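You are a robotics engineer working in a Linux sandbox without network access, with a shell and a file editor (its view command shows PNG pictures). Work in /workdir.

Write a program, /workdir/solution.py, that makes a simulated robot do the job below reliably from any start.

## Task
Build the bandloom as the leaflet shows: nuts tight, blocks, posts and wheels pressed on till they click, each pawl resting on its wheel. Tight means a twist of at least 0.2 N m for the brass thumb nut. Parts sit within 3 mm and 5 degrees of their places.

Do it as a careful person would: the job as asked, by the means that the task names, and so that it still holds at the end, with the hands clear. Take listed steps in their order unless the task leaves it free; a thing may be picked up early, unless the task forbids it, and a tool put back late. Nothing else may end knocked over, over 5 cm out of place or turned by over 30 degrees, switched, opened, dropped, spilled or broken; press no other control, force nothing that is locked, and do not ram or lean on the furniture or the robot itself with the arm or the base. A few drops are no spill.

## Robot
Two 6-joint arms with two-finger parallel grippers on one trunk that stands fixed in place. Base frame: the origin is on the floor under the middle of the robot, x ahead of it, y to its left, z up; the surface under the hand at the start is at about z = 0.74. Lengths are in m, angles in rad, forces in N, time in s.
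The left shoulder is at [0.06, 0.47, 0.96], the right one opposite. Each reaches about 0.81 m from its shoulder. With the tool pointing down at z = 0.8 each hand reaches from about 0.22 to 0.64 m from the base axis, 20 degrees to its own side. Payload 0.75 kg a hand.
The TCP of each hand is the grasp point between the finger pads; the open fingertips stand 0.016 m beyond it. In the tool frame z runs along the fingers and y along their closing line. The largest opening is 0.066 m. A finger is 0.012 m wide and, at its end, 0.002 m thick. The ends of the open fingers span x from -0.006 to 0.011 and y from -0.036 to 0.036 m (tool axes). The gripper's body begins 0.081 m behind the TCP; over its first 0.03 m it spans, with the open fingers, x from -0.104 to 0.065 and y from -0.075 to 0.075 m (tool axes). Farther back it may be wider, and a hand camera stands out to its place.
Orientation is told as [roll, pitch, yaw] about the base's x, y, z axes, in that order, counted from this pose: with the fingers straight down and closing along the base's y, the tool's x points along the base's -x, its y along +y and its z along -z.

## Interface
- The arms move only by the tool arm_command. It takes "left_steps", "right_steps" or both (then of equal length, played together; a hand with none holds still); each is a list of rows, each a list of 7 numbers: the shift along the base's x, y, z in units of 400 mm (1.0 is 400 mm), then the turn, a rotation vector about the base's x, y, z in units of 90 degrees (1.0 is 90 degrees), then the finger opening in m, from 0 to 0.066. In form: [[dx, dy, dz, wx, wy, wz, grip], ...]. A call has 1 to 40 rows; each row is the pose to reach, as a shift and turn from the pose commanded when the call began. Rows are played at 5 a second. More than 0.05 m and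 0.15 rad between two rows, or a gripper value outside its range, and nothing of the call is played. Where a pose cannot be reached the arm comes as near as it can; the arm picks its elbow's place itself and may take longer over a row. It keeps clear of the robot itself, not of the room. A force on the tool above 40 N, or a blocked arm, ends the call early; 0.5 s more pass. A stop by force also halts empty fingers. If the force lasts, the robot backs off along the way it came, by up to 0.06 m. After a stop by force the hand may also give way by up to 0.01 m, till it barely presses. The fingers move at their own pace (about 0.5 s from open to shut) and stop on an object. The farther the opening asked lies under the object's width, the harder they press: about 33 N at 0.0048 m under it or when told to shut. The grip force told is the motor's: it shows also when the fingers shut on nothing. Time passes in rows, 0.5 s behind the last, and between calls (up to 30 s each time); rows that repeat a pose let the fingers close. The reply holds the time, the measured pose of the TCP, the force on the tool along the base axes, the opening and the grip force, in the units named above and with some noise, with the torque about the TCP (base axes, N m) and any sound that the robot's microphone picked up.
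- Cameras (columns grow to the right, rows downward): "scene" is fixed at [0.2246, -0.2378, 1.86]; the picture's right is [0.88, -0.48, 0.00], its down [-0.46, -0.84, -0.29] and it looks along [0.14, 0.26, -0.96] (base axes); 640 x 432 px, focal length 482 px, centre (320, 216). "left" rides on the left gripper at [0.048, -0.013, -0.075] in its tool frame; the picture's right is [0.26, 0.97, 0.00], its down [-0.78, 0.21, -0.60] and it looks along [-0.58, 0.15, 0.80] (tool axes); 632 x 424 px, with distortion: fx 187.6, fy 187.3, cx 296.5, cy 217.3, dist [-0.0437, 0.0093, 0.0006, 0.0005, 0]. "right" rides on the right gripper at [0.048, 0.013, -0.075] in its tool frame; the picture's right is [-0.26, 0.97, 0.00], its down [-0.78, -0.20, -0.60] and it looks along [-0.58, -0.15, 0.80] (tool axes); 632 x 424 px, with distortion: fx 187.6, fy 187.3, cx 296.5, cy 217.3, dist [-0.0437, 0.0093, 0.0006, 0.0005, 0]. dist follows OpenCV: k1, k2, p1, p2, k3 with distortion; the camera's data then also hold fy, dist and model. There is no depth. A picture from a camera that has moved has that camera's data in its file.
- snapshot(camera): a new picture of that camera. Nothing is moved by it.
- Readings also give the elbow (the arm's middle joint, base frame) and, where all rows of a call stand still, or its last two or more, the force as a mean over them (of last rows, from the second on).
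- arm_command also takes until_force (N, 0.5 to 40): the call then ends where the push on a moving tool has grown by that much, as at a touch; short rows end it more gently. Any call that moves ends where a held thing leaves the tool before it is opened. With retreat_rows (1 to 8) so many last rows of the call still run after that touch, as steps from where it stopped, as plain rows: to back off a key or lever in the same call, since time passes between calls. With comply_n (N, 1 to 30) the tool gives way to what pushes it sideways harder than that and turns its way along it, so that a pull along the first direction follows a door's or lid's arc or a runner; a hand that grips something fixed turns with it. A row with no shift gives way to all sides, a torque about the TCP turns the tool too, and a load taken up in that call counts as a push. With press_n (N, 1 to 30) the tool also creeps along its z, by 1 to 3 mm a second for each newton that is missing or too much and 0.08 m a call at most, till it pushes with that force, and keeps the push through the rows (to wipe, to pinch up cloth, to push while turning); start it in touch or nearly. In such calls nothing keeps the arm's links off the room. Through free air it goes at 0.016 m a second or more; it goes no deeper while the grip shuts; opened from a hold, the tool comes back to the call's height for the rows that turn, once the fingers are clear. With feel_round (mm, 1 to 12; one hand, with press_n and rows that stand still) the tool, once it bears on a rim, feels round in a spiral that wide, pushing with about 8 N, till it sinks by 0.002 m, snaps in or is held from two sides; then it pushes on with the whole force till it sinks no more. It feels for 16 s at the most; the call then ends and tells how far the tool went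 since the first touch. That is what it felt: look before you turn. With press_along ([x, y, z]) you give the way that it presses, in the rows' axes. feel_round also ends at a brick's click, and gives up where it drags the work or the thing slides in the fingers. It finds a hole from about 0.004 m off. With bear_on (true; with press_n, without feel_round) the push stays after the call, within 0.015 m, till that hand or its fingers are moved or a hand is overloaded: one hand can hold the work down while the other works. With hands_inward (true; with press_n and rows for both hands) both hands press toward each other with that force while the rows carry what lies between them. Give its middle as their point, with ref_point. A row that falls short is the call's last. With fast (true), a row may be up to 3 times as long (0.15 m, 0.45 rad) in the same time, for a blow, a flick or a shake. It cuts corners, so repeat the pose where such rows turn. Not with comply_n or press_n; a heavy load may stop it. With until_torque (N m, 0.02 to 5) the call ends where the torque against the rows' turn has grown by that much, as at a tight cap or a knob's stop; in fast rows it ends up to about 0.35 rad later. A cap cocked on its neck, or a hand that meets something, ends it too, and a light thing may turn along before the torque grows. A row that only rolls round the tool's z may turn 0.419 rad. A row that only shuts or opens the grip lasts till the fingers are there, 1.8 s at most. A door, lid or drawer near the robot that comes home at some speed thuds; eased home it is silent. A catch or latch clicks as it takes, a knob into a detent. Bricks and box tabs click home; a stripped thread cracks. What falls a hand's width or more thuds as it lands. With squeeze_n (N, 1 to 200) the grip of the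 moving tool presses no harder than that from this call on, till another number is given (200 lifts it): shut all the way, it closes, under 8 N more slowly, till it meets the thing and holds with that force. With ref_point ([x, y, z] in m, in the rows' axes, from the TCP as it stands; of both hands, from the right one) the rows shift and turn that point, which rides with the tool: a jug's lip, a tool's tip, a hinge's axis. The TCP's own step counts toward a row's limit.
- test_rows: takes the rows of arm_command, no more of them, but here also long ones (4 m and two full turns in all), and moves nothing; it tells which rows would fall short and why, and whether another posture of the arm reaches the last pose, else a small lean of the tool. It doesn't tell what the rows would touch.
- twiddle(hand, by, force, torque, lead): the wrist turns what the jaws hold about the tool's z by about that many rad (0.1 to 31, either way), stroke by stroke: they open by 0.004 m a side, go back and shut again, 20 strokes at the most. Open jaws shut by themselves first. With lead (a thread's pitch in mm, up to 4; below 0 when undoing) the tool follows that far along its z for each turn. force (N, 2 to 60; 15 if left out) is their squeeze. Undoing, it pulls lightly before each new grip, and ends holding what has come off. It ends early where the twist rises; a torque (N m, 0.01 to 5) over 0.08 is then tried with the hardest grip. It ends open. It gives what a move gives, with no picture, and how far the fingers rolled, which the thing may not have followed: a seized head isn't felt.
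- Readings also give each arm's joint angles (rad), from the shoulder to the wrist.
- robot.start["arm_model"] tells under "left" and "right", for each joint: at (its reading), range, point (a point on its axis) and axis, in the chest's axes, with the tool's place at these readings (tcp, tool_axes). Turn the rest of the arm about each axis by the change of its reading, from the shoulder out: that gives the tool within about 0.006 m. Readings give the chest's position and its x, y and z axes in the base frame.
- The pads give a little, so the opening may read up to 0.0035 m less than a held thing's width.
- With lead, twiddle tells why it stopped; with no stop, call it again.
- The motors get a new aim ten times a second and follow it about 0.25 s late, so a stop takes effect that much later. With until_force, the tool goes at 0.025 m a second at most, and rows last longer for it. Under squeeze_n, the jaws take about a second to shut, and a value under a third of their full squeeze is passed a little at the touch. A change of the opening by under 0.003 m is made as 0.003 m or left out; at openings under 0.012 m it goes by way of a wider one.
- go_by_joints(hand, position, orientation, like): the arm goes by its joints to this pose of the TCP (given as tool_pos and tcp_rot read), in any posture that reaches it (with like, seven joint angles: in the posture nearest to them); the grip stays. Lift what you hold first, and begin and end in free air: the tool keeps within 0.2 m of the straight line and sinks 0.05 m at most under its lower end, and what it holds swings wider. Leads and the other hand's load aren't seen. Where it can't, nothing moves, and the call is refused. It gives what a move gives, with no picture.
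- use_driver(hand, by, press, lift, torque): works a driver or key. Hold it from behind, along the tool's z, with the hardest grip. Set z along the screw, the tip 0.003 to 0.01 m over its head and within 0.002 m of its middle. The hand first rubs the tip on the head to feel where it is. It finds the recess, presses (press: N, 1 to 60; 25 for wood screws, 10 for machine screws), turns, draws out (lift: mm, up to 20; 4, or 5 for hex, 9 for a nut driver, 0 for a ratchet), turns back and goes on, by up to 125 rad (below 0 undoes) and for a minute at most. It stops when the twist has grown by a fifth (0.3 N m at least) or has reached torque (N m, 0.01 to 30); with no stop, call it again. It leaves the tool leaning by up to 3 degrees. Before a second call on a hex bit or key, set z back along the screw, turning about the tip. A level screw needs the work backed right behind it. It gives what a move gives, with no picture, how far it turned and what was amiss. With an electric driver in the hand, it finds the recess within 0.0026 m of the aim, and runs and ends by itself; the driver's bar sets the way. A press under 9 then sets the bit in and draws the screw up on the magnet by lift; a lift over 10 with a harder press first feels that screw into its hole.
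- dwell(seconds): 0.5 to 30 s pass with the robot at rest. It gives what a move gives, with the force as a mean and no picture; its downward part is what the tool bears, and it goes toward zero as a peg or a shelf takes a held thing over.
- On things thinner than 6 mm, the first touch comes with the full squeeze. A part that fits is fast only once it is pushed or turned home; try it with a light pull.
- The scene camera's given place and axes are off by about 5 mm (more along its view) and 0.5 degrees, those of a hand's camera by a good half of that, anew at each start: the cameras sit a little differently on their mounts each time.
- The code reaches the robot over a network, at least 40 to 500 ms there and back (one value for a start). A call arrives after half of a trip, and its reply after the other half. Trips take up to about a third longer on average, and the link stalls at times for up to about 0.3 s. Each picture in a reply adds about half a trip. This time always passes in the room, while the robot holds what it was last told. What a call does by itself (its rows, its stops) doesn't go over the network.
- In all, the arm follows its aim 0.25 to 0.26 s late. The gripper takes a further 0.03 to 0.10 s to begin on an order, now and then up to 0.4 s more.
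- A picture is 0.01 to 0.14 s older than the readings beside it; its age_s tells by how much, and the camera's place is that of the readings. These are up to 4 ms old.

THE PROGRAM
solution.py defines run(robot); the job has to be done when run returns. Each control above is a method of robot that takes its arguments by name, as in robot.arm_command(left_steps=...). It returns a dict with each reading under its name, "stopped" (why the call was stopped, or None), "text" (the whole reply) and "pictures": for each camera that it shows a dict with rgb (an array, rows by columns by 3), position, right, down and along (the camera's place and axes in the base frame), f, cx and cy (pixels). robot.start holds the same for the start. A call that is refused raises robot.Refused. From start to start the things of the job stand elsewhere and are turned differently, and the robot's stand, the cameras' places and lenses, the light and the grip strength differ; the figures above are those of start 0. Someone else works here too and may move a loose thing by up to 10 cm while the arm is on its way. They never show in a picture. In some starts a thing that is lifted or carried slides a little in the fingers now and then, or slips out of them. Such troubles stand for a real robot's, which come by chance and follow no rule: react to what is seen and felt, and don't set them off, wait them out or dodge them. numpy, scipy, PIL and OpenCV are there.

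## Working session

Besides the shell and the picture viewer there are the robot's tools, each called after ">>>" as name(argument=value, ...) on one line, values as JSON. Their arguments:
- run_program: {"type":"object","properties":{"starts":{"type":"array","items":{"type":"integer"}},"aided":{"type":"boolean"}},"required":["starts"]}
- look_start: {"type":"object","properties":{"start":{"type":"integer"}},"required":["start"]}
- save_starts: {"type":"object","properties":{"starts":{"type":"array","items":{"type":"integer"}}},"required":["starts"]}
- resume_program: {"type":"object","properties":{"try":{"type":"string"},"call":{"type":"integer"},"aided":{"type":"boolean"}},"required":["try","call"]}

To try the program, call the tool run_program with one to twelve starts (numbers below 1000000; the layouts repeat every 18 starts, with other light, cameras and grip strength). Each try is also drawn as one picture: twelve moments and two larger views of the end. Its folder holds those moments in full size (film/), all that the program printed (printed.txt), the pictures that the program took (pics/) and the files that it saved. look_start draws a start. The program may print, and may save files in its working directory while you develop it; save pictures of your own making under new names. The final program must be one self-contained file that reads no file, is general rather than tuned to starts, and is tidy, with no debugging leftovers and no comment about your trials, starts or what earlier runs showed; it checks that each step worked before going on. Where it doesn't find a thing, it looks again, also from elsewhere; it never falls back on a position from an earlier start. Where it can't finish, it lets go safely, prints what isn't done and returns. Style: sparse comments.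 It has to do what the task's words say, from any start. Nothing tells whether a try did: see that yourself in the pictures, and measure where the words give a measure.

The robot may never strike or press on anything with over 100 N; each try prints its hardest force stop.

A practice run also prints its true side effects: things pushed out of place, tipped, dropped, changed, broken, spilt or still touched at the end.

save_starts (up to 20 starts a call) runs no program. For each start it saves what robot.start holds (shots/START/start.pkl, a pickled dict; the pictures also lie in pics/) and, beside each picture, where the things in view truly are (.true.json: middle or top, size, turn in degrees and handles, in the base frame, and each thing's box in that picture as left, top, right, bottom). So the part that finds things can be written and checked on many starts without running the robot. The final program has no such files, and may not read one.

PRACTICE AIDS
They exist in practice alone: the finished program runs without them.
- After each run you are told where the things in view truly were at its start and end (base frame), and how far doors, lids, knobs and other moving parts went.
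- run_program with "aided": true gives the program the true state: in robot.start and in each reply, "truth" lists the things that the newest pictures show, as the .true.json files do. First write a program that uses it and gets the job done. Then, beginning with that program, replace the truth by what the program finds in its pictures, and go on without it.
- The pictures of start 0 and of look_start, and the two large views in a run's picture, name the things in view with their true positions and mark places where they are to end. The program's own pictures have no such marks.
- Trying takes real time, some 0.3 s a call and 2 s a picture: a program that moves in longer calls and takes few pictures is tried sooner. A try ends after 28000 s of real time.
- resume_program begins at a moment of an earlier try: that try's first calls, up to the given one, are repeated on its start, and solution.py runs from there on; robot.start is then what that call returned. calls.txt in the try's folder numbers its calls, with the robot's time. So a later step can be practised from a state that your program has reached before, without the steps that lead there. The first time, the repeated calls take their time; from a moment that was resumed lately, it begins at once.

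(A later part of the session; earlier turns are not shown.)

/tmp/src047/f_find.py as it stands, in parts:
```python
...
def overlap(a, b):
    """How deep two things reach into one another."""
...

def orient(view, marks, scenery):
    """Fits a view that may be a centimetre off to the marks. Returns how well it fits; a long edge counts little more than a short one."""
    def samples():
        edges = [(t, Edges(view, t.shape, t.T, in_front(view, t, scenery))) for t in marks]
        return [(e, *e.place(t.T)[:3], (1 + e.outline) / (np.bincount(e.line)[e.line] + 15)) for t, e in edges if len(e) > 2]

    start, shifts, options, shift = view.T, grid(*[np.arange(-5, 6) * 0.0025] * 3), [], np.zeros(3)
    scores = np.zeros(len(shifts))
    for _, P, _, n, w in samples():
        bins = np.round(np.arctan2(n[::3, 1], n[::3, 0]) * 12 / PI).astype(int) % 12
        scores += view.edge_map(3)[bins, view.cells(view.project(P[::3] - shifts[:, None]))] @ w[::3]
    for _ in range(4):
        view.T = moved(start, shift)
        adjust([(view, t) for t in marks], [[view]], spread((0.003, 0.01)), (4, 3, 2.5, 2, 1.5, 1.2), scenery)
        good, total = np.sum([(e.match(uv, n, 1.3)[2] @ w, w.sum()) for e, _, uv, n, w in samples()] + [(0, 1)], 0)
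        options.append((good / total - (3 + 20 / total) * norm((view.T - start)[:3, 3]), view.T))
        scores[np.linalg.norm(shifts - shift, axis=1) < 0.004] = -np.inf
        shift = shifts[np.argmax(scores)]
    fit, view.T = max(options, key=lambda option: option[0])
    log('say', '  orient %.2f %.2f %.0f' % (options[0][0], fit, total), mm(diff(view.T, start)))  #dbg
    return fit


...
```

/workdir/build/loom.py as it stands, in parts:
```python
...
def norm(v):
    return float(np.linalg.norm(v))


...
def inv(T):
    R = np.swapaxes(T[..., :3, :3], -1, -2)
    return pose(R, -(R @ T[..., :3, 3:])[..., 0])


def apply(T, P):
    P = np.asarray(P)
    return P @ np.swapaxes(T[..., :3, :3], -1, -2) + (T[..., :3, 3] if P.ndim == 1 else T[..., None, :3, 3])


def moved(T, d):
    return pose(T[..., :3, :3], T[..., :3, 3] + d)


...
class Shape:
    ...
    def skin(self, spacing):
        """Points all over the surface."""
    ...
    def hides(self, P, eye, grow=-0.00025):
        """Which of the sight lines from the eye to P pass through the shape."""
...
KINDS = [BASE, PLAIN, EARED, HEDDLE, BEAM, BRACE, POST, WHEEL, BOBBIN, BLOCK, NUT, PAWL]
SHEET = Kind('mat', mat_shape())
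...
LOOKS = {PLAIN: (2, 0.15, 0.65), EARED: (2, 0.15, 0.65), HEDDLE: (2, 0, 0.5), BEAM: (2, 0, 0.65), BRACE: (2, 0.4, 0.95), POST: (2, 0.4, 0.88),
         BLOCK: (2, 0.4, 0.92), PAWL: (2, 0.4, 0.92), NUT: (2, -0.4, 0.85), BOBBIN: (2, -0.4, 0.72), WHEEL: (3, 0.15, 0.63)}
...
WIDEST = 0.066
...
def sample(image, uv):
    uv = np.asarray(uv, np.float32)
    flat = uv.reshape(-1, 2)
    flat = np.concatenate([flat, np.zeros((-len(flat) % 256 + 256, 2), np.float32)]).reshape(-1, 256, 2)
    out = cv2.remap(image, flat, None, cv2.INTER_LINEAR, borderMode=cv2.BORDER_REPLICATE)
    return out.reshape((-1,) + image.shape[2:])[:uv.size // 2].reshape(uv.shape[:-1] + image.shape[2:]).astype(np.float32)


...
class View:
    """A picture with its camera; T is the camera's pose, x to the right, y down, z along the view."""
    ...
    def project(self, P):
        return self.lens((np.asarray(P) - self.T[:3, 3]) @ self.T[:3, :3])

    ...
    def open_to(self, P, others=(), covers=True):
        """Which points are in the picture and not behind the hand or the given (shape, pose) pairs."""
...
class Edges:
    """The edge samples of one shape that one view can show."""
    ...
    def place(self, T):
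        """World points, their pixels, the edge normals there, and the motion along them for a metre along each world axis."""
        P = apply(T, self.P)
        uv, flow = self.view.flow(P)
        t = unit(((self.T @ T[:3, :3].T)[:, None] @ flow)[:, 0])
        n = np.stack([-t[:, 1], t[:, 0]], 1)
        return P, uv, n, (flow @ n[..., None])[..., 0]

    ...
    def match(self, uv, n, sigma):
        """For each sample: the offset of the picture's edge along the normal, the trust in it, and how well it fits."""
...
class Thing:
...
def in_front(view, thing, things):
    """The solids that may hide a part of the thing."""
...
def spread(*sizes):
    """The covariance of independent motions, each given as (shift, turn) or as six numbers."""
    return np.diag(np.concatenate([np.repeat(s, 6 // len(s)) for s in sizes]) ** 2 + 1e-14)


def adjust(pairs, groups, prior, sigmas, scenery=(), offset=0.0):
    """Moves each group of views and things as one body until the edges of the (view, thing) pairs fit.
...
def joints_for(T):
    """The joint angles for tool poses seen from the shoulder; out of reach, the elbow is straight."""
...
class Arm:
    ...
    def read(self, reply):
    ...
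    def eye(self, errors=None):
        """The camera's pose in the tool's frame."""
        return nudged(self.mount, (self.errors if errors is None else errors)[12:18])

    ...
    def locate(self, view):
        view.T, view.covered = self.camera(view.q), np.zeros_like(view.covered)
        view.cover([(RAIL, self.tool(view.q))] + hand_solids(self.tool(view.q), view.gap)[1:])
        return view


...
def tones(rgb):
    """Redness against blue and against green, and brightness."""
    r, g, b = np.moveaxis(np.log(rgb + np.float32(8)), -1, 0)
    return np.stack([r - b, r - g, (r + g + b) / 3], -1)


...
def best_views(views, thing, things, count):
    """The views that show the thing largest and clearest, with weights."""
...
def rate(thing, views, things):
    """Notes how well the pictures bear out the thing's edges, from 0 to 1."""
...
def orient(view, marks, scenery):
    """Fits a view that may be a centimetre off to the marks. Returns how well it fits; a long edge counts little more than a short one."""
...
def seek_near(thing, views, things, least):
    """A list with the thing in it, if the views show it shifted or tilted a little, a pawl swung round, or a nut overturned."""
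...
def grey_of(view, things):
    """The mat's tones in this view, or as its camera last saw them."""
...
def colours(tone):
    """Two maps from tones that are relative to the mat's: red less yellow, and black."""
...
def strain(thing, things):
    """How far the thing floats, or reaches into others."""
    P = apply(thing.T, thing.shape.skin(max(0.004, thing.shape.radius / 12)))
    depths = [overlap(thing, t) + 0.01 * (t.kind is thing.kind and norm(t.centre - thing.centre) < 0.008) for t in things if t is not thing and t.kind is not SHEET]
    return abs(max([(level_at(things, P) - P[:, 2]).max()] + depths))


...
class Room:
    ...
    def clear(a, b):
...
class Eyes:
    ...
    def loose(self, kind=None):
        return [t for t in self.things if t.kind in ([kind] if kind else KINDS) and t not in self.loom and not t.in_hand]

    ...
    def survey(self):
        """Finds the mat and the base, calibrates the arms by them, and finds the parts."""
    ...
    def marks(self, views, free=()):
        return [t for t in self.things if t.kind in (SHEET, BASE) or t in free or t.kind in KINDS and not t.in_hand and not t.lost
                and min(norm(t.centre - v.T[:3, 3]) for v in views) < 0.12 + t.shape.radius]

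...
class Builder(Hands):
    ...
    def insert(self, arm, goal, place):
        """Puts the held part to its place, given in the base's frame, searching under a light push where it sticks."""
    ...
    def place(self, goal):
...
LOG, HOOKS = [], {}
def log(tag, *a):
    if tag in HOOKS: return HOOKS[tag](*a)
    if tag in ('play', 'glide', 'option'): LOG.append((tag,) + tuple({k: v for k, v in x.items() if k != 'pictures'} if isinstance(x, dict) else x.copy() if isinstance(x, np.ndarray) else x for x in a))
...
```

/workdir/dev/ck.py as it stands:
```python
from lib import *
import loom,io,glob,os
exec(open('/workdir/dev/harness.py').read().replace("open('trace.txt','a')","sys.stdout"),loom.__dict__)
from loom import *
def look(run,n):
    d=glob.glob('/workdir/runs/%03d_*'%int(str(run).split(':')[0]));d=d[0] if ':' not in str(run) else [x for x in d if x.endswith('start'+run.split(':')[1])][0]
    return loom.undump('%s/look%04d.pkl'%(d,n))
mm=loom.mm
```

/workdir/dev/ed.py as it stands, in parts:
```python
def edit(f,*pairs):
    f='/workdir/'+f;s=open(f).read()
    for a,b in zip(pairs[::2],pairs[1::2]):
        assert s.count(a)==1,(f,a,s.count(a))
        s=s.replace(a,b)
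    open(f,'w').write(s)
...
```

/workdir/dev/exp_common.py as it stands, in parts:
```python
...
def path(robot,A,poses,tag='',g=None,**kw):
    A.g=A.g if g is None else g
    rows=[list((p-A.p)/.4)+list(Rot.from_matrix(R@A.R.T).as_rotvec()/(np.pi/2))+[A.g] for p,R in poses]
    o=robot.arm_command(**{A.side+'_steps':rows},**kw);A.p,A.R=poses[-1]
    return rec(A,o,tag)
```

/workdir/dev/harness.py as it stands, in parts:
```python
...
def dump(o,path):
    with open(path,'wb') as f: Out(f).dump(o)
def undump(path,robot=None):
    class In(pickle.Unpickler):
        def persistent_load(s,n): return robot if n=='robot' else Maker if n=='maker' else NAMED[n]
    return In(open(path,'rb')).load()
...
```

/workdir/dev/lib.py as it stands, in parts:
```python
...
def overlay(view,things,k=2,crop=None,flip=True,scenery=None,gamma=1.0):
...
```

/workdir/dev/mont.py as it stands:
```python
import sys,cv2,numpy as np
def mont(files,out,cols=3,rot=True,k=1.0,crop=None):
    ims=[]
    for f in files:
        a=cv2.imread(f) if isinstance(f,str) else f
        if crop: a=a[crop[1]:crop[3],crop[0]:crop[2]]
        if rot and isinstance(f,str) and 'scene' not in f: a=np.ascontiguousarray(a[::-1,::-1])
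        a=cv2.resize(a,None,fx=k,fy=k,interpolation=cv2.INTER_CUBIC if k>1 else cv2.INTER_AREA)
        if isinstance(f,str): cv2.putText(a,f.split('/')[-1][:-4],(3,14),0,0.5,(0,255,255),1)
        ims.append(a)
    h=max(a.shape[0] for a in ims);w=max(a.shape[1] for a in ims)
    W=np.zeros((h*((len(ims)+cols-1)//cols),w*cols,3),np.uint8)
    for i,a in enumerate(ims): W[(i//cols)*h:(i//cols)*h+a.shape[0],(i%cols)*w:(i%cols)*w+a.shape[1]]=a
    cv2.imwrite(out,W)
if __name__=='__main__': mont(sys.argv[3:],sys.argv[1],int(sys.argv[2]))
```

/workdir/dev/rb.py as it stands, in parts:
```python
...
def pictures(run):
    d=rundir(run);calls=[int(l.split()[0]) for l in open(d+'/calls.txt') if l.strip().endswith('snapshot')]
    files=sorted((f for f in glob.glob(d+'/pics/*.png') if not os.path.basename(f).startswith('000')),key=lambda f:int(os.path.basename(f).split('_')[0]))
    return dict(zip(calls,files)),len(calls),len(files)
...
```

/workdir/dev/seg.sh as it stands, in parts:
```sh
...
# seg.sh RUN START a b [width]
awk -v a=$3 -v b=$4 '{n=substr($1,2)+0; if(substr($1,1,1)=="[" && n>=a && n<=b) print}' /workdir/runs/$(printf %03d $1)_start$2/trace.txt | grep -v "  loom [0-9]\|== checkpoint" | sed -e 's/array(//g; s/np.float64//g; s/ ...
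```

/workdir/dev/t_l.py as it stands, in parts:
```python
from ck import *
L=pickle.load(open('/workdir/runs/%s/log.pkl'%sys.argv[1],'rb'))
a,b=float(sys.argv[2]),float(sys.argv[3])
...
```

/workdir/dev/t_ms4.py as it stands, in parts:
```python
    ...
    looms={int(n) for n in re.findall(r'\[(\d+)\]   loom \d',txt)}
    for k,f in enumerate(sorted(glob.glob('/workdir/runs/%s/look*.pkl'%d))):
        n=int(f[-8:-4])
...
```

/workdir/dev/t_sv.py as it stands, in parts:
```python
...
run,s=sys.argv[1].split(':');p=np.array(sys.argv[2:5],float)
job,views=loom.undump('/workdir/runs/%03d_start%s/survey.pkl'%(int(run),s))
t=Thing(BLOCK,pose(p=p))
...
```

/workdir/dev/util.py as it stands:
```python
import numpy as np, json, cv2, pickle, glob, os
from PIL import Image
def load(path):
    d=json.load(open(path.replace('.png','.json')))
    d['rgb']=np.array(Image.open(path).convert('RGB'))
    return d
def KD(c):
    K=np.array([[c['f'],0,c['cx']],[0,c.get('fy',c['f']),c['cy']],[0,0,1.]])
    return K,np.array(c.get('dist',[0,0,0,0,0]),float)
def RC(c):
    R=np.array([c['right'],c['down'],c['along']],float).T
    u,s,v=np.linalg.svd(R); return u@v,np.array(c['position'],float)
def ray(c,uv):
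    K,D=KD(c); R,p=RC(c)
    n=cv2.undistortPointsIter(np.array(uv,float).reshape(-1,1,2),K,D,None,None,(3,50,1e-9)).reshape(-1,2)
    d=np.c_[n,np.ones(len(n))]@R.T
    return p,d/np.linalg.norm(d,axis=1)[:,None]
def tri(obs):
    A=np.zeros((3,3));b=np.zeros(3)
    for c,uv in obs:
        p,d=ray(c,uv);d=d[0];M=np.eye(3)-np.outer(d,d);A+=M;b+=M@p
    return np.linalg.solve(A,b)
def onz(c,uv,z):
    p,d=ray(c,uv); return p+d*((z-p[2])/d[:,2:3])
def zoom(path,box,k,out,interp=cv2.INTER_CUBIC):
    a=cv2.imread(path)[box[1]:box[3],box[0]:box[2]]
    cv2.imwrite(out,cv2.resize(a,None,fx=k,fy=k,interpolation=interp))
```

View /tmp/a.png

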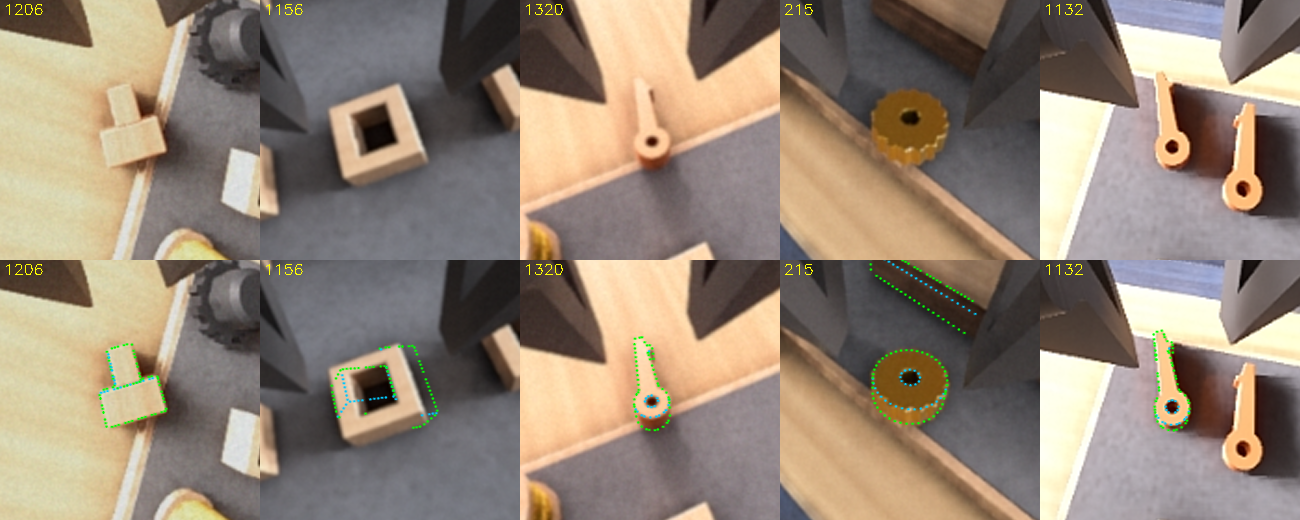

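```bash
cd /workdir; cat src/d_arm.py | sed -n 1,230p; ls runs/047_start64/pics | sed -n 1,6p; cat runs/047_start64/pics/070_*.json | head -c 900; sed -n 66,76p runs/047_start64/calls.txt | cut -c1-200
```

```text
# ---------------------------------------------------------------- arms

LOW = np.array([-2.2, -1.7, 0.55, -2.3, 0.25, -3.0])
HIGH = np.array([2.2, 1.15, 2.8, 2.3, 2.1, 3.0])
SOFTNESS = np.array([2.7, 2.65, 2.75, 7.0, 7.5, 20.0]) * 1e-3
DOWN = np.diag([-1.0, 1.0, -1.0])
ELBOW, FORE, HAND = np.array([0.06, 0, 0.3]), 0.3, 0.2

# What is calibrated: joint offsets, the arm's foot, the camera's mount, and flex under weight.
SPREAD = np.array([25, 12, 8, 50, 28, 45, 3, 3, 3, 6, 8, 4, 0.6, 0.6, 0.6, 1.5, 2, 1.5, 0, 1, 2.5, 2, 2, 0]) * 1e-3 + 1e-7


def links(q):
    """Poses of the upper arm, the forearm, the wrist and the tool, seen from the shoulder."""
    upper = turn(EZ, q[..., 0]) @ turn(EY, q[..., 1])
    fore = upper @ pose(p=ELBOW) @ turn(EY, q[..., 2])
    wrist = fore @ shift(z=FORE) @ turn(EZ, q[..., 3])
    return upper, fore, wrist, wrist @ turn(EY, q[..., 4]) @ turn(EZ, q[..., 5]) @ shift(z=HAND)


def jacobian(q):
    upper, fore, wrist, tool = (T[..., :3, :] for T in links(q))
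    axes = np.stack([upper[..., 1] * 0 + EZ, upper[..., 1], fore[..., 1], fore[..., 2], wrist[..., 1], tool[..., 2]], -2)
    points = np.stack([T[..., 3] for T in (upper, upper, fore, wrist, wrist, wrist)], -2)
    return np.swapaxes(np.concatenate([np.cross(axes, tool[..., None, :, 3] - points), axes], -1), -1, -2)


def weight_torques(q, load=0.0):
    a, b = q[..., 1], q[..., 1] + q[..., 2]
    c4, s4, c5, s5 = np.cos(q[..., 3]), np.sin(q[..., 3]), np.cos(q[..., 4]), np.sin(q[..., 4])
    hand = 0.7 + 2 * load
    elbow = (3.7 + 3 * load) * np.sin(b) + hand * (np.sin(b) * c5 + np.cos(b) * s5 * c4)
    shoulder = elbow + (21.2 + 10 * load) * (0.06 * np.cos(a) + 0.3 * np.sin(a))
    return np.stack([0 * a, shoulder, elbow, -hand * np.sin(b) * s5 * s4, hand * (np.sin(b) * c5 * c4 + np.cos(b) * s5), 0 * a], -1)


def joints_for(T):
    """The joint angles for tool poses seen from the shoulder; out of reach, the elbow is straight."""
    w = T[..., :3, 3] - HAND * T[..., :3, 2]
    upper, lean = norm(ELBOW), np.arctan2(ELBOW[0], ELBOW[2])
    bend = np.arccos(np.clip(((w * w).sum(-1) - upper ** 2 - FORE ** 2) / (2 * upper * FORE), -1, 1))
    q1 = np.arctan2(w[..., 1], w[..., 0])
    q2 = np.arctan2(np.hypot(w[..., 0], w[..., 1]), w[..., 2]) - np.arctan2(FORE * np.sin(bend), upper + FORE * np.cos(bend)) - lean
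    c1, s1, c, s = (f(a)[..., None] for a in (q1, q2 + bend + lean) for f in (np.cos, np.sin))
    out = c1 * T[..., 0, :3] + s1 * T[..., 1, :3]
    x, y, z = c * out - s * T[..., 2, :3], c1 * T[..., 1, :3] - s1 * T[..., 0, :3], s * out + c * T[..., 2, :3]
    return np.stack([q1, q2, bend + lean, np.arctan2(y[..., 2], x[..., 2]), np.arccos(np.clip(z[..., 2], -1, 1)),
                     np.arctan2(z[..., 1], -z[..., 0])], -1)


def slack(q):
    """How far the joints are from their nearest limit."""
    return np.minimum(q - LOW, HIGH - q).min(-1)


class Arm:
    """One arm. q holds its joint readings, aim the joint angles that it is told to keep."""

    def __init__(self, robot, side, heard):
        self.robot, self.side, self.sign, self.heard = robot, side, 1 if side == 'left' else -1, heard
        self.senses = np.array([-self.sign, 1, 1, -self.sign, 1, -self.sign])
        model = robot.start['arm_model'][side]
        self.shoulder = np.array(robot.start['chest position']) + model['point'][1]
        self.errors, self.usual = np.zeros((2, len(SPREAD)))
        self.grip, self.bias = WIDEST, np.eye(4)
        self.held, self.hold, self.width, self.load = None, None, 0.0, 0.0
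        self.edges, self.adrift, self.unsure, self.watching = np.zeros((2, 6)), 0.0, True, False
        self.read(robot.start)
        self.lens = View(robot.start['pictures'][side])
        self.mount = inv(links(self.q)[3]) @ moved(self.lens.T, -self.shoulder)
        self.aim = self.q + self.lead(self.q, 0)

    def read(self, reply):
        key = self.side + '_'
        q = np.delete(reply[key + 'joint angles'], 2) * self.senses
        told = pose(Rotation.from_euler('xyz', reply[key + 'tcp_rot']).as_matrix() @ DOWN, reply[key + 'tool_pos'] - self.shoulder)
        weights = np.r_[[8.0] * 3, [1.0] * 3]
        A, b = np.r_[jacobian(q) * weights[:, None], np.eye(6)], np.r_[diff(told, links(q)[3]) * weights, np.zeros(6)]
        self.q = q + np.linalg.lstsq(A, b, rcond=None)[0]
        self.gap, self.squeeze = reply[key + 'finger_gap'], reply[key + 'grasp_force']
        self.force, self.torque = np.array(reply[key + 'contact_force']), np.array(reply[key + 'ft_torque'])
        self.stopped = reply['stopped'] or ('out of reach' if 'hand out of reach' in reply['text'] else None)
        self.heard += re.findall('snap|click|pop|thud', ' '.join(re.findall('heard:(.*)', reply['text'])))

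    def foot(self, errors):
        return self.bias @ pose(expm(errors[9:12]), self.shoulder + errors[6:9])

    def frames(self, q, errors=None):
        e = self.errors if errors is None else errors
        return [self.foot(e) @ T for T in links(q + e[:6] + e[18:] * weight_torques(q, self.load))]

    def tool(self, q=None):
        return self.frames(self.q if q is None else q)[3]

    def solids(self, q=None):
        upper, fore, _, tool = self.frames(self.q if q is None else q)
        held = [(self.held.shape, tool @ self.hold)] if self.held else []
        return held + hand_solids(tool, self.gap) + [(FOREARM, fore), (UPPER_ARM, upper)]

    def eye(self, errors=None):
        """The camera's pose in the tool's frame."""
        return nudged(self.mount, (self.errors if errors is None else errors)[12:18])

    def camera(self, q, errors=None):
        return self.frames(q, errors)[3] @ self.eye(errors)

    def joints(self, T):
        q = joints_for(inv(self.foot(self.errors)) @ T) - self.errors[:6]
        return q - self.errors[18:] * weight_torques(q, self.load)

    def lead(self, q, way):
        """How far the aim has to lie from q against weight, and against friction when the joints move that way."""
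        torque = weight_torques(q, self.load)
        friction = (np.array([5.2, 2.0, 7.3, 2.6, 1.4, 3.8]) + np.array([0, 1.35, 0, 0, 0, 0]) * abs(torque)) * 1e-3
        return -SOFTNESS * torque + way * friction + (self.edges[0] * (1 - way) + self.edges[1] * (1 + way)) / 2

    def pushing(self, q, force):
        """The aim with which the tool pushes so hard at q."""
        give = SOFTNESS * (jacobian(q)[:3].T @ force)
        return q + self.lead(q, np.clip(give / 0.003, -1, 1)) + give

    def play(self, aims, grip=None, widest_turn=0.142, **how):
        """Sends the arm along the aims, one row each."""
        self.grip = self.grip if grip is None else float(np.clip(grip, 0, WIDEST))
        T = links(np.array([self.aim, *aims]))[3]
        steps = np.linalg.norm(diff(T[1:], T[:-1]).reshape(-1, 2, 3), axis=2) / (0.047, widest_turn)
        aims = np.concatenate([np.linspace(a, b, int(n) + 2)[1:] for a, b, n in zip([self.aim, *aims], aims, steps.max(1))])
        for i in range(0, len(aims), 40):
            part = aims[i:i + 40]
            rows = diff(links(part)[3], links(self.aim)[3]) / np.r_[[0.4] * 3, [PI / 2] * 3]
            reply = self.robot.arm_command(**{self.side + '_steps': np.c_[rows, np.full(len(rows), self.grip)].tolist()}, **how)
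            self.read(reply)
            self.aim = part[-1]
            log('play', self.side, self.aim, self.q, reply)  #dbg
            if self.stopped:
                self.aim, self.adrift = self.q + self.lead(self.q, 0), 1.0
                return False
        return True

    def go_by_joints(self, q):
        """Also makes the aim known again after the robot has changed it by itself."""
        aim = q + self.lead(q, 0)
        T = links(aim)[3]
        try:
            self.read(self.robot.go_by_joints(
                hand=self.side, position=(T[:3, 3] + self.shoulder).tolist(), like=np.insert(aim * self.senses, 2, 0).tolist(),
                orientation=Rotation.from_matrix(T[:3, :3] @ DOWN).as_euler('xyz').tolist()))
        except self.robot.Refused:
            return self.glide([q])
        self.aim, self.adrift = aim, 0.0
        return True

    def glide(self, path, speed=0.04, rest=True, push=np.zeros(3), **how):
        """Follows joint waypoints, at most `speed` a row, and stops with friction made good; push is a force to end with."""
        q, aims, way = self.q, [], np.zeros(6)
        for goal, speed in zip(path, np.broadcast_to(speed, len(path))):
            probe = links(q + np.linspace(0, 1, 9)[:, None] * (goal - q))[3]
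            step = diff(probe[1:], probe[:-1]) * 8
            n = max(np.linalg.norm(step[:, :3], axis=1).max() / speed, np.linalg.norm(step[:, 3:], axis=1).max() / min(0.12, 8 * speed))
            way = np.clip((goal - q) / 0.0006, -1, 1)
            qs = q + np.linspace(0, 1, int(n) + 2)[1:, None] * (goal - q)
            aims += list(qs + self.lead(qs, way))
            aims.append(aims[-1])
            q = goal
        if push.any():
            aims += list(np.linspace(aims[-1], self.pushing(q, push), int(norm(push) / 4) + 2)[1:])
        aims += [aims[-1]] * (1 + push.any())
        if rest:
            aims += list(np.linspace(aims[-1], q + self.lead(q, 0), int(norm(push) / 15) + 2)[1:])
        self.way = way
        log('glide', self.side, self.q, q, way, aims[-1], push, self.load)  #dbg
        return self.play(aims, **how)

    def settle(self, goal, tolerance=0.0008, tries=3):
        """Creeps to joint angles in free air, learning the joints' friction on the way."""
        for _ in range(tries):
            miss = diff(links(goal)[3], links(self.q)[3])
            if norm(miss[:3]) < tolerance and norm(miss[3:]) < 12 * tolerance:
                return True
            self.glide([goal], 0.004)
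            self.learn(goal)
        return False

    def learn(self, goal):
        short = np.clip(goal - self.q, -0.01, 0.01)
        self.aim, self.adrift = self.aim - 0.7 * self.adrift * short, 0.5 * self.adrift
        self.edges = np.clip(self.edges + 0.2 * short * np.clip([0.2 - self.way, 0.2 + self.way], 0.2, 1) * abs(self.way), -0.006, 0.006)

    def steer(self, miss):
        """Shifts all later aims against a miss of the tool, as far as it exceeds the usual scatter."""
        step = unit(miss) * np.clip(0.7 * (norm(miss) - 0.0007), 0, 0.002)
        self.aim = self.aim + np.linalg.solve(jacobian(self.q), np.r_[step, 0, 0, 0])
        self.adrift = max(self.adrift, min(1.0, 300 * norm(step)))

    def roll(self, to):
        """Turns the last joint alone."""
        rolls = np.linspace(self.aim[5], to, int(abs(to - self.aim[5]) / 0.38) + 2)
        return self.play([np.r_[self.aim[:5], x] for x in np.r_[rolls[1:], to]], widest_turn=0.41)

    def sweep(self, path, force, **how):
        """Follows close joint waypoints, one a row, with a steady push."""
        way = np.clip(np.gradient(path, axis=0) / 0.0002, -1, 1)
        aims = path + self.lead(path, way) + SOFTNESS * (force @ jacobian(path)[:, :3])
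        return self.play([*aims[1:], aims[-1]], **how)

    def set_grip(self, gap, **how):
        return self.play([self.aim] * 3, gap, **how)

    def snapshot(self):
        view = View(self.robot.snapshot(camera=self.side)['pictures'][self.side])
        view.arm, view.gap = self, self.gap
        view.q = self.q = joints_for(moved(view.T, -self.shoulder) @ inv(self.mount))
        return self.locate(view)

    def shows(self, T, P):
        """Which points the camera shows past the open hand from each of the tool's poses, and the rays to them."""
        lens = copy.copy(self.lens)
        lens.T = self.eye()
        lens.cover(hand_solids(np.eye(4), WIDEST)[1:])
        X = apply(np.float32(inv(T @ lens.T)), np.float32(P))
        uv = lens.lens(X)
        inside = ((uv > 12) & (uv < lens.size - 12)).all(-1) & (X[..., 2] > 0.4 * np.linalg.norm(X, axis=2))
        return inside & ~lens.covered.ravel()[lens.cells(uv)], np.float32(P) - np.float32(T @ lens.T)[:, None, :3, 3]

    def locate(self, view):
        view.T, view.covered = self.camera(view.q), np.zeros_like(view.covered)
        view.cover([(RAIL, self.tool(view.q))] + hand_solids(self.tool(view.q), view.gap)[1:])
        return view
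000_left.json
000_left.png
000_right.json
000_right.png
000_scene.json
000_scene.png
{"position": [0.4446, 0.5523, 0.986], "right": [-0.7691, -0.6385, -0.0298], "down": [-0.6381, 0.7642, 0.0941], "along": [-0.0373, 0.0913, -0.9952], "f": 187.6, "cx": 296.5, "cy": 217.3, "fy": 187.3, "dist": [-0.0437, 0.0093, 0.0006, 0.0005, 0], "model": "radial", "age_s": 0.094}66 252.7 s arm_command
67 253.0 s snapshot
68 261.1 s arm_command
69 261.4 s snapshot
70 266.5 s arm_command
71 266.8 s snapshot
72 275.0 s arm_command
73 275.2 s snapshot
74 281.6 s arm_command
75 282.4 s snapshot
76 287.0 s arm_command
```

```bash
cd /workdir; grep -c "refind" runs/04[567]_*/trace.txt | grep -v ":0" | tr '\n' ' '; echo; grep -h "refind\|near \|lost " runs/047_start{59,60,61,62,63,68,69,71,72,75}/trace.txt runs/046*/trace.txt | sed -e 's/array(//g; s/np.float64//g; s/  */ /g' | cut -c1-150 | head -90; grep -c snapshot runs/047_start64/calls.txt; ls runs/047_start64/pics | tail -3
```

```text
runs/045_start40/trace.txt:5 runs/045_start41/trace.txt:3 runs/045_start42/trace.txt:1 runs/045_start43/trace.txt:4 runs/045_start44/trace.txt:4 runs/045_start45/trace.txt:1 runs/045_start46/trace.txt:14 runs/045_start47/trace.txt:3 runs/046_start48/trace.txt:5 runs/046_start49/trace.txt:5 runs/046_start50/trace.txt:15 runs/046_start51/trace.txt:17 runs/046_start52/trace.txt:2 runs/046_start53/trace.txt:8 runs/046_start54/trace.txt:6 runs/046_start55/trace.txt:6 runs/046_start56/trace.txt:2 runs/046_start57/trace.txt:15 runs/047_start58/trace.txt:57 runs/047_start59/trace.txt:1 runs/047_start60/trace.txt:6 runs/047_start61/trace.txt:7 runs/047_start62/trace.txt:2 runs/047_start63/trace.txt:4 runs/047_start64/trace.txt:31 runs/047_start68/trace.txt:5 runs/047_start69/trace.txt:3 runs/047_start71/trace.txt:5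 runs/047_start72/trace.txt:5 runs/047_start75/trace.txt:7 
[1299] lost post [ 0.6318 -0.3575 0.7536]
[1310] near 0.67 0.67 0 -2 -0 -12 -50 93
[1310] refind post 0.02 [([ 0.6315, -0.3624, 0.7519]), (0.63), (0.14)), ([ 0.6316, -0.3618, 0.7522]), (0.67), 1.0)]
[64] lost post [ 0.4955 -0.2475 0.7527]
[74] near 0.63 0.63 -0 -0 1 16 3 2
[74] refind post 0.02 [([ 0.4952, -0.2476, 0.7533]), (0.63), (0.05)), ([ 0.4951, -0.2476, 0.7534]), (0.63), 1.0)]
[380] lost nut [0.3401 0.3992 0.7558]
[391] near 0.18 0.18 5 -24 12 252 -126 85
[391] refind nut 0.02 []
[404] near 0.18 0.14 5 -24 11 299 -101 -35
[404] refind nut 0.11 [([0.3507, 0.4984, 0.757 ]), (0.61), (0.48))]
[970] lost pawl [ 0.3122 -0.0736 0.7523]
[980] near 0.60 0.60 -0 1 2 -20 -39 0
[980] refind pawl 0.02 [([ 0.3117, -0.0724, 0.7537]), (0.64), (0.12)), ([ 0.3121, -0.0724, 0.7538]), (0.6), 1.0)]
[1203] lost post [ 0.4952 -0.2476 0.7533]
[1215] near 0.64 0.64 -0 -2 0 -34 38 -69
[1215] refind post 0.02 [([ 0.4952, -0.2512, 0.7525]), (0.64), (0.03)), ([ 0.4951, -0.2512, 0.7524]), (0.64), 1.0)]
[1403] lost heddle [0.4299 0.228 0.8458]
[1413] near 0.55 0.55 5 -2 10 -68 -6 -0
[1413] refind heddle 0.02 [([0.4352, 0.2247, 0.8555]), (0.55), 1.0)]
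[115] lost plain side [0.4977 0.4878 0.7735]
[125] near 0.70 0.70 -8 -29 0 0 4 81
[125] refind plain side 0.02 [([0.4906, 0.4585, 0.7736]), (0.7), (0.33)), ([0.4906, 0.4586, 0.7736]), (0.7), 1.0)]
[244] lost beam [ 0.5592 -0.0712 0.7707]
[255] near 0.63 0.63 0 -0 2 -336 9 -4
[255] refind beam 0.02 [([ 0.5589, -0.0715, 0.7723]), (0.63), (0.16)), ([ 0.5593, -0.0715, 0.7725]), (0.63), 1.0)]
[255] lost beam [ 0.56 -0.0092 0.7705]
[266] near 0.75 0.75 1 -0 1 -84 -2 -11
[266] refind beam 0.02 [([ 0.5609, -0.0095, 0.7716]), (0.75), (0.25)), ([ 0.5609, -0.0095, 0.7715]), (0.75), 1.0)]
[266] lost nut [0.3541 0.3435 0.7562]
[277] near 0.69 0.69 1 -2 -1 -20 -13 539
[277] refind nut 0.02 [([0.3555, 0.3419, 0.756 ]), (0.68), (0.53)), ([0.3554, 0.3418, 0.7556]), (0.69), 1.0)]
[454] lost beam [ 0.5601 -0.073 0.7726]
[465] near 0.79 0.79 1 0 -1 -241 12 -0
[465] refind beam 0.02 [([ 0.5611, -0.073 , 0.7715]), (0.79), (0.31)), ([ 0.5611, -0.073 , 0.7715]), (0.79), 1.0)]
[465] lost nut [0.357 0.3406 0.7557]
[476] near 0.60 0.60 -1 1 2 40 -24 164
[476] refind nut 0.02 [([0.3557, 0.3416, 0.7577]), (0.6), (0.39)), ([0.3561, 0.3414, 0.7572]), (0.6), 1.0)]
[673] lost block [0.3009 0.0217 0.75 ]
[684] near 0.62 0.62 -2 -1 -5 100 206 -115
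[684] refind block 0.02 [([0.2994, 0.021 , 0.7456]), (0.62), (0.12)), ([0.2994, 0.0209, 0.7458]), (0.62), 1.0)]
[66] lost block [ 0.638 -0.251 0.7531]
[77] near 0.60 0.60 -0 -0 1 -21 -4 20
[77] refind block 0.02 [([ 0.6376, -0.2512, 0.7538]), (0.6), 1.0)]
[154] lost block [0.382 0.5693 0.7562]
[164] near 0.77 0.77 1 -0 -2 53 20 -2
[164] refind block 0.02 [([0.3825, 0.5691, 0.7545]), (0.78), (0.46)), ([0.3826, 0.5691, 0.7545]), (0.77), 1.0)]
[66] lost bobbin [ 0.4636 -0.3129 0.7676]
[77] near 0.55 0.55 0 -0 -1 4 -8 -159
[77] refind bobbin 0.02 [([ 0.4639, -0.3135, 0.7668]), (0.55), (0.02)), ([ 0.4638, -0.3134, 0.7666]), (0.55), 1.0)]
[167] lost nut [0.4527 0.5024 0.7576]
[177] near 0.65 0.65 0 1 -1 44 9 3
[177] refind nut 0.02 [([0.4529, 0.5036, 0.7569]), (0.65), (0.46)), ([0.4527, 0.5034, 0.757 ]), (0.65), 1.0)]
[224] lost nut [0.5287 0.5177 0.757 ]
[234] near 0.01 0.01 -4 -7 3 -327 229 -27
[234] refind nut 0.02 []
[247] near 0.02 0.02 -4 -7 3 -322 246 67
[247] refind nut 0.11 [([0.6213, 0.5248, 0.7568]), (0.53), (0.28))]
[65] lost eared side [0.4744 0.4879 0.7739]
[76] near 0.69 0.69 12 -26 1 11 4 -3
[76] refind eared side 0.02 [([0.4866, 0.4612, 0.7752]), (0.71), (0.3)), ([0.4866, 0.4613, 0.7752]), (0.69), 1.0)]
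[76] lost block [ 0.305 -0.0994 0.7512]
[86] near 0.58 0.58 1 -0 1 7 -26 -25
[86] refind block 0.02 [([ 0.306 , -0.0994, 0.7522]), (0.58), 1.0)]
[1366] lost pawl [ 0.3037 -0.3312 0.7433]
[1377] near 0.70 0.70 1 -4 4 -145 -98 27
[1377] refind pawl 0.02 [([ 0.3041, -0.335 , 0.7451]), (0.69), (0.11)), ([ 0.3039, -0.3351, 0.7454]), (0.7), 1.0)]
[1615] lost heddle [0.3797 0.0869 0.8466]
[1625] near 0.70 0.70 -0 -3 8 -1 -142 -51
[1625] refind heddle 0.02 [([0.3819, 0.0834, 0.8548]), (0.7), 1.0)]
[1672] lost heddle [0.3762 0.0887 0.8474]
[1683] near 0.59 0.59 -3 -4 8 3 -115 -39
[1683] refind heddle 0.02 [([0.3755, 0.0851, 0.8553]), (0.59), 1.0)]
[66] lost block [ 0.3009 -0.1178 0.7493]
[76] near 0.68 0.68 2 -1 1 20 -11 -5
[76] refind block 0.02 [([ 0.3027, -0.1183, 0.7505]), (0.68), 1.0)]
[426] lost block [ 0.3027 -0.1183 0.7505]
[436] near 0.65 0.65 -4 1 -3 -87 243 -44
[436] refind block 0.02 [([ 0.2987, -0.1176, 0.7469]), (0.64), (0.08)), ([ 0.299 , -0.1176, 0.7468]), (0.65), 1.0)]
[1406] lost post [ 0.6754 -0.2546 0.7517]
[1416] near 0.74 0.74 2 -3 -4 -315 -236 26
[1416] refind post 0.02 [([ 0.6768, -0.2569, 0.7481]), (0.75), (0.24)), ([ 0.6767, -0.2569, 0.7481]), (0.74), 1.0)]
[63] lost block [ 0.5795 -0.2485 0.7508]
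[73] near 0.68 0.68 -0 0 1 60 19 13
[73] refind block 0.02 [([ 0.5791, -0.2481, 0.7521]), (0.68), 1.0)]
[823] lost block [ 0.5791 -0.2481 0.7521]
[834] near 0.68 0.68 1 -4 -1 13 112 -44
[834] refind block 0.02 [([ 0.5805, -0.2527, 0.7508]), (0.68), 1.0)]
[1269] lost post [ 0.6808 -0.2328 0.7519]
[1280] near 0.70 0.70 4 2 -1 10 -36 -52
567
996_left.png
997_right.json
997_right.png
```

```bash
cd /workdir; ls runs/047_start64/pics | grep png | grep "^0[67]" | tr '\n' ' '; cat > dev/mk_refind.py <<'E'
# builds /tmp/refind/*.pkl : (job, thing, views) for each close refind
from ck import *
import re,json
from PIL import Image
loom.HOOKS.clear();os.makedirs('/tmp/refind',exist_ok=True)
def pic(f):
    d=json.load(open(f[:-4]+'.json'));d['rgb']=np.array(Image.open(f).convert('RGB'));return d
for d in sorted(glob.glob('/workdir/runs/04[567]_*')):
    L=open(d+'/trace.txt').read().replace('array(','').replace('np.float64','').split('\n')
    looks=sorted(int(f[-8:-4]) for f in glob.glob(d+'/look*.pkl'));LOGS=None
    pics=sorted((int(os.path.basename(f).split('_')[0]),f) for f in glob.glob(d+'/pics/*.png'))
    for i,l in enumerate(L):
        m=re.match(r'\[(\d+)\] refind (.*) 0.02 (.*)',l)
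        if not m: continue
        n=int(m[1]);kind=next(k for k in KINDS if k.name==m[2])
        if kind.shape.radius>.06: continue
        j=next(j for j in range(i-1,0,-1) if re.match(r'\[\d+\] (lost|search) ',L[j]));n0=int(L[j][1:L[j].index(']')])
        nums=re.findall(r'-?\d\.\d+',L[j])
        if len(nums)<3: continue
        c=np.array(nums[:3],float)
        before=[k for k in looks if k<=n0]
        job=loom.undump(d+'/look%04d.pkl'%before[-1])[0] if before else loom.undump(d+'/survey.pkl')[0]
        for a in job.arms: a.bias=np.eye(4);a.held=None;a.load=0
        t=[x for x in job.things if x.kind is kind and norm(x.centre-c)<.001 and 'lost' in L[j]]
        if not t:
            LOGS=LOGS or [e for e in pickle.load(open(d+'/log.pkl','rb')) if e[0]=='option']
            o=[e for e in LOGS if e[1]==kind.name and norm(apply(e[2],kind.centre)-c)<.0003]
            if not o: print('skip',d[-11:],n);continue
            t=[Thing(kind,o[0][2])];job.things=[x for x in job.things if not x.in_hand and not (x.kind is kind and norm(x.centre-c)<.01)]+t
        views=[]
        for k,f in pics:
            if max(n0,n-14)<k<=n+1 and 'scene' not in f:
                v=View(pic(f));a=job.arms['right' in f];v.arm,v.gap=a,WIDEST;v.q=joints_for(moved(v.T,-a.shoulder)@inv(a.mount));views.append(a.locate(v))
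        for v in views: orient(v,job.marks([v]),job.things)
        loom.dump((job,t[0],views,L[j][:5] if 0 else L[j].split()[1],m[3]!='[]'),'/tmp/refind/%s_%04d.pkl'%(d[-11:].replace('_start','_'),n))
E
cd dev; time python mk_refind.py 2>&1 | tail -20 | tr '\n' ';'; ls /tmp/refind | wc -l
```

```text
061_right.png 064_right.png 066_right.png 070_left.png 073_left.png 077_left.png skip 046_start51 134;skip 046_start51 995;skip 046_start51 1176;skip 046_start53 1422;skip 046_start53 1440;skip 046_start53 1458;skip 046_start54 823;skip 046_start54 1376;skip 046_start54 1396;skip 046_start54 1422;skip 046_start57 1484;skip 047_start58 192;skip 047_start58 1320;skip 047_start60 391;skip 047_start61 476;skip 047_start63 234;skip 047_start72 336;skip 047_start72 1390;skip 047_start75 236;skip 047_start75 1408;179
real	3m1.542s
user	2m58.376s
sys	0m4.013s
```

```bash
cd /workdir/dev; python - <<'E'
s=open('mk_refind.py').read()
s=s.replace("    for i,l in enumerate(L):\n        m=","    calls=[int(l.split()[0]) for l in open(d+'/calls.txt') if 'snapshot' in l];assert len(calls)==len(pics)-3,(d,len(calls),len(pics));pics=[(k,f) for k,(_,f) in zip(calls,pics[3:])]\n    for i,l in enumerate(L):\n        m=")
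s=s.replace("max(n0,n-14)<k<=n+1","max(n0,n-14)<k<=n")
s=s.replace("'/workdir/runs/04[567]_*')):","'/workdir/runs/04[567]_*'))[int(sys.argv[1])::2]:")
open('mk_refind.py','w').write(s)
E
rm -rf /tmp/refind; head -3 ../runs/047_start64/calls.txt; (python mk_refind.py 0 & python mk_refind.py 1; wait) 2>&1 | grep -v skip | tail; ls /tmp/refind | wc -l
```

```text
1 1.7 s go_by_joints
2 3.4 s go_by_joints
3 3.6 s snapshot
179
```

```bash
cd /workdir/dev; cat > t_rf.py <<'E'
from ck import *
loom.HOOKS.clear()
def tint(thing,views,things):
    colour,weight,_=LOOKS[thing.kind]
    P=apply(thing.T,thing.shape.skin(thing.shape.radius/6));out=[]
    for v in views:
        Q=P[v.open_to(P,in_front(v,thing,things))]
        if len(Q): out+=list(colours(tones(sample(cv2.blur(v.rgb,(2,2)),v.project(Q)))[None]-grey_of(v,things))[0,:,colour-2]*np.sign(weight))
    return np.mean(out) if out else np.nan
def through(thing,views,things):
    good=count=own=0
    for v in views:
        own+=len(Edges(v,thing.shape,thing.T,in_front(v,thing,things)))
        for t in things:
            if t is not thing and norm(t.centre-thing.centre)<t.shape.radius+thing.shape.radius+.03:
                e=Edges(v,t.shape,t.T,in_front(v,t,things))
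                if len(e)>2:
                    P,uv,n,_=e.place(t.T);hid=thing.shape.hides(apply(inv(thing.T),P),apply(inv(thing.T),v.T[:3,3]),-.001)
                    good+=e.match(uv,n,1.3)[2][hid].sum();count+=hid.sum()
    return good/(count+5),count/(own+1)
rows=[]
for f in sorted(glob.glob('/tmp/refind/*.pkl'))[int(sys.argv[1])::2]:
    job,t,views,how,ok=loom.undump(f);others=[x for x in job.things if x is not t]
    found=seek_near(t,views,others,-9)
    if not found: continue
    g=found[0];f0=g.fit;marks=job.marks(views);marks=[m for m in marks if m is not t]
    adjust([(v,m) for m in marks+[g] for v in views],[[v] for v in views]+[[g]],spread(*[(0.0015,0.006)]*len(views),(0.003,0.1)),(3,2.5,2,1.5,1.2,1),others+[g])
    rate(g,views,others)
    v=best_views(views,g,others,1)[0]
    im=None
    if v:
        v=v[0];p=g.centre;u=v.project(p);r=int(v.f[0]/norm(p-v.T[:3,3])*.04);c=(u[0]-r,u[1]-r,u[0]+r,u[1]+r);im=cv2.resize(overlay(v,[g],70/r,c,scenery=others,gamma=.8),(140,140))
    rows.append((os.path.basename(f)[1:-4],t.kind.name,how,ok,f0,g.fit,strain(g,others),tint(g,views,others),*through(g,views,others),im))
pickle.dump(rows,open('/tmp/rf%s.pkl'%sys.argv[1],'wb'))
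E
time (python t_rf.py 0 & python t_rf.py 1; wait) 2>&1 | tail -5; cat > t_rf2.py <<'E'
from lib import *
import pickle
rows=pickle.load(open('/tmp/rf0.pkl','rb'))+pickle.load(open('/tmp/rf1.pkl','rb'))
rows=[r for r in rows if r[-1] is not None and .36<r[5]];rows.sort(key=lambda r:r[5]);print(len(rows))
ims=[]
for r in rows[int(sys.argv[1]):int(sys.argv[2])]:
    im=r[-1].copy()
    for k,s in enumerate((r[0],'%.2f>%.2f s%.0f'%(r[4],r[5],r[6]*1e3))): cv2.putText(im,s,(2,11+124*k),0,.4,(255,255,0),1)
    cv2.putText(im,'t%.1f h%.2f %.2f'%(r[7],r[8],r[9]),(2,122),0,.4,(255,255,0),1)
    ims.append(im)
mont(ims,'/tmp/a.png',10)
E
python t_rf2.py 0 70
```

```text
134
real	1m38.882s
user	3m9.919s
sys	0m2.746s
```

View /tmp/a.png

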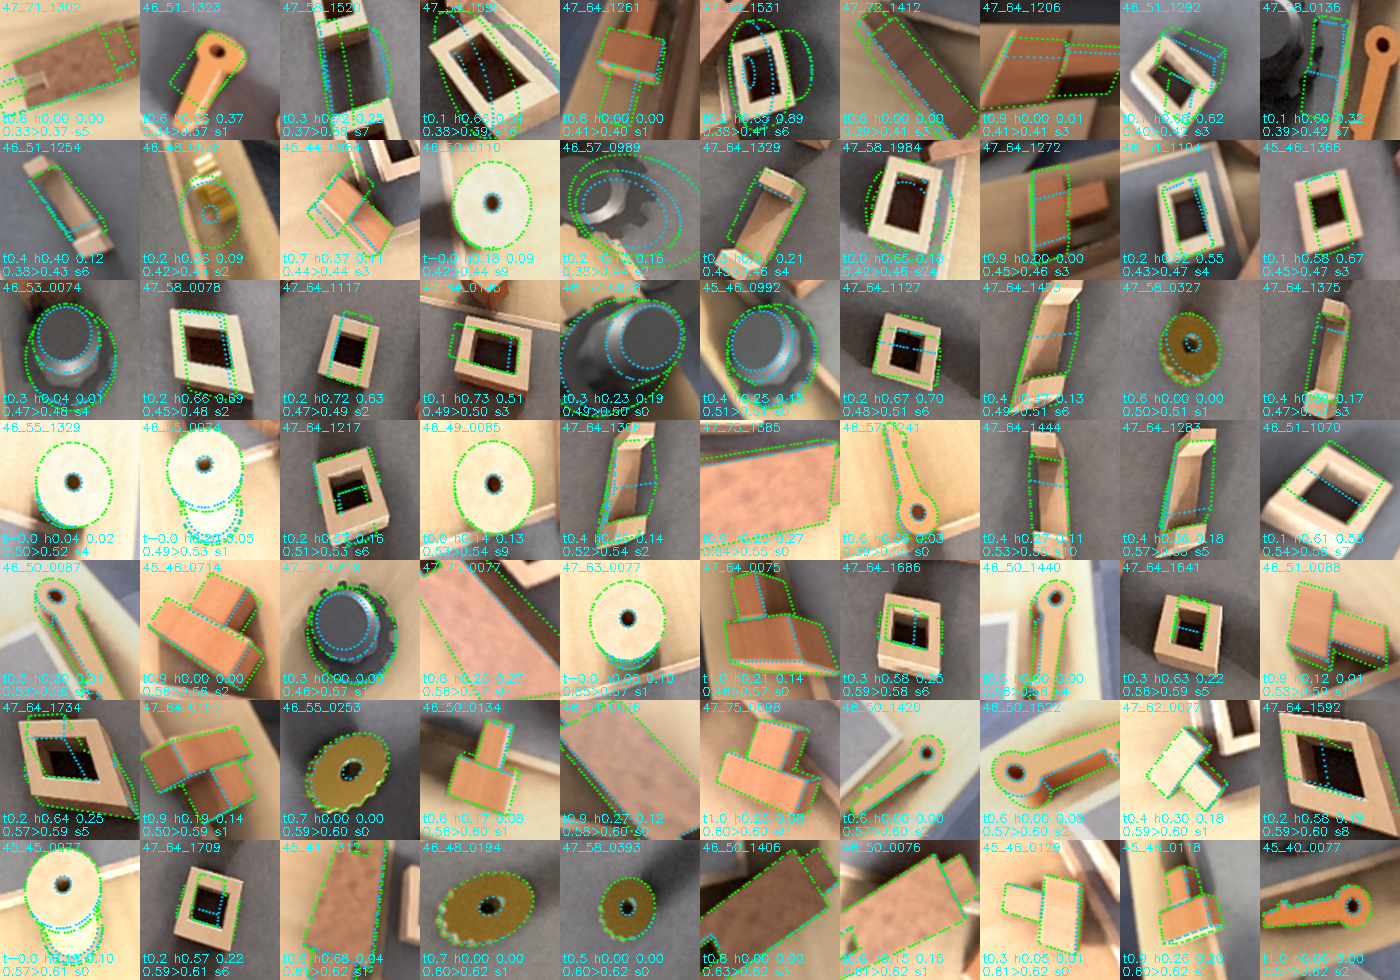

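```bash
cd /workdir; python - <<'E'
import sys;sys.path.insert(0,'dev')
from ed import *
edit('src/f_find.py','''def orient(view, marks, scenery):''','''def seen_through(thing, views, things):
    """What speaks against the thing: edges of its neighbours that it would hide, and that the views show all the same."""
    others, back, good = [t for t in things if t is not thing], inv(thing.T), np.zeros(0)
    for t, v in itertools.product([t for t in others if t.kind is not SHEET and overlap(thing, t) > -0.01], views):
        e = Edges(v, t.shape, t.T, in_front(v, t, others))
        if len(e) > 2:
            P, uv, n, _ = e.place(t.T)
            good = np.r_[good, e.match(uv, n, 1.3)[2][thing.shape.hides(apply(back, P), apply(back, v.T[:3, 3]), -0.001)]]
    return max(good.sum() / (len(good) + 10) - 0.3, 0)


def orient(view, marks, scenery):''')
E
python build.py dev/x_j.py; cd dev; cat > t_st.py <<'E'
from ck import *
loom.HOOKS.clear()
import time
out=[];t0=time.time();n=0
for d in sorted(glob.glob('/workdir/runs/04[567]_*')):
    job,views=loom.undump(d+'/survey.pkl')
    for t in job.loose():
        h=seen_through(t,best_views(views+[job.scene],t,job.things,5)[0],job.things);n+=1
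        if h>0: out.append((round(float(h),2),d[-11:],t.kind.name,mm(t.centre,0),'%.2f %.2f'%(t.fit,t.merit)))
for o in sorted(out)[::-1][:25]: print(*o)
print(n,len(out),time.time()-t0)
E
python t_st.py
```

```text
0.31 045_start46 block 424 -182 767 0.58 -0.29
0.3 047_start58 block 417 -171 766 0.62 -0.28
0.2 047_start71 heddle 546 402 801 0.73 0.42
0.19 047_start62 heddle 546 395 800 0.71 0.45
0.19 046_start56 heddle 602 348 800 0.74 0.42
0.18 047_start69 heddle 553 399 800 0.70 0.38
0.18 045_start47 heddle 551 297 800 0.69 0.36
0.17 046_start51 heddle 552 400 800 0.71 0.39
0.17 045_start42 heddle 544 403 801 0.73 0.41
0.16 047_start59 heddle 553 294 800 0.72 0.43
0.16 045_start43 heddle 555 392 801 0.66 0.23
0.15 047_start61 heddle 557 391 800 0.64 0.32
0.15 046_start55 heddle 555 396 800 0.70 0.36
0.15 046_start50 heddle 548 297 801 0.69 0.26
0.14 047_start72 heddle 554 285 800 0.71 0.36
0.14 045_start45 heddle 556 342 800 0.73 0.43
0.13 046_start49 heddle 551 399 799 0.68 0.25
0.12 046_start52 heddle 555 396 800 0.70 0.35
0.11 047_start75 heddle 549 398 801 0.68 0.37
0.1 047_start58 heddle 549 348 800 0.68 0.33
0.1 046_start54 heddle 555 285 801 0.63 0.29
0.09 047_start64 heddle 551 402 801 0.65 0.33
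0.09 047_start60 heddle 545 403 801 0.65 0.21
0.09 046_start57 heddle 547 399 801 0.64 0.23
0.09 045_start41 heddle 552 294 800 0.71 0.36
600 35 7.742045879364014
```

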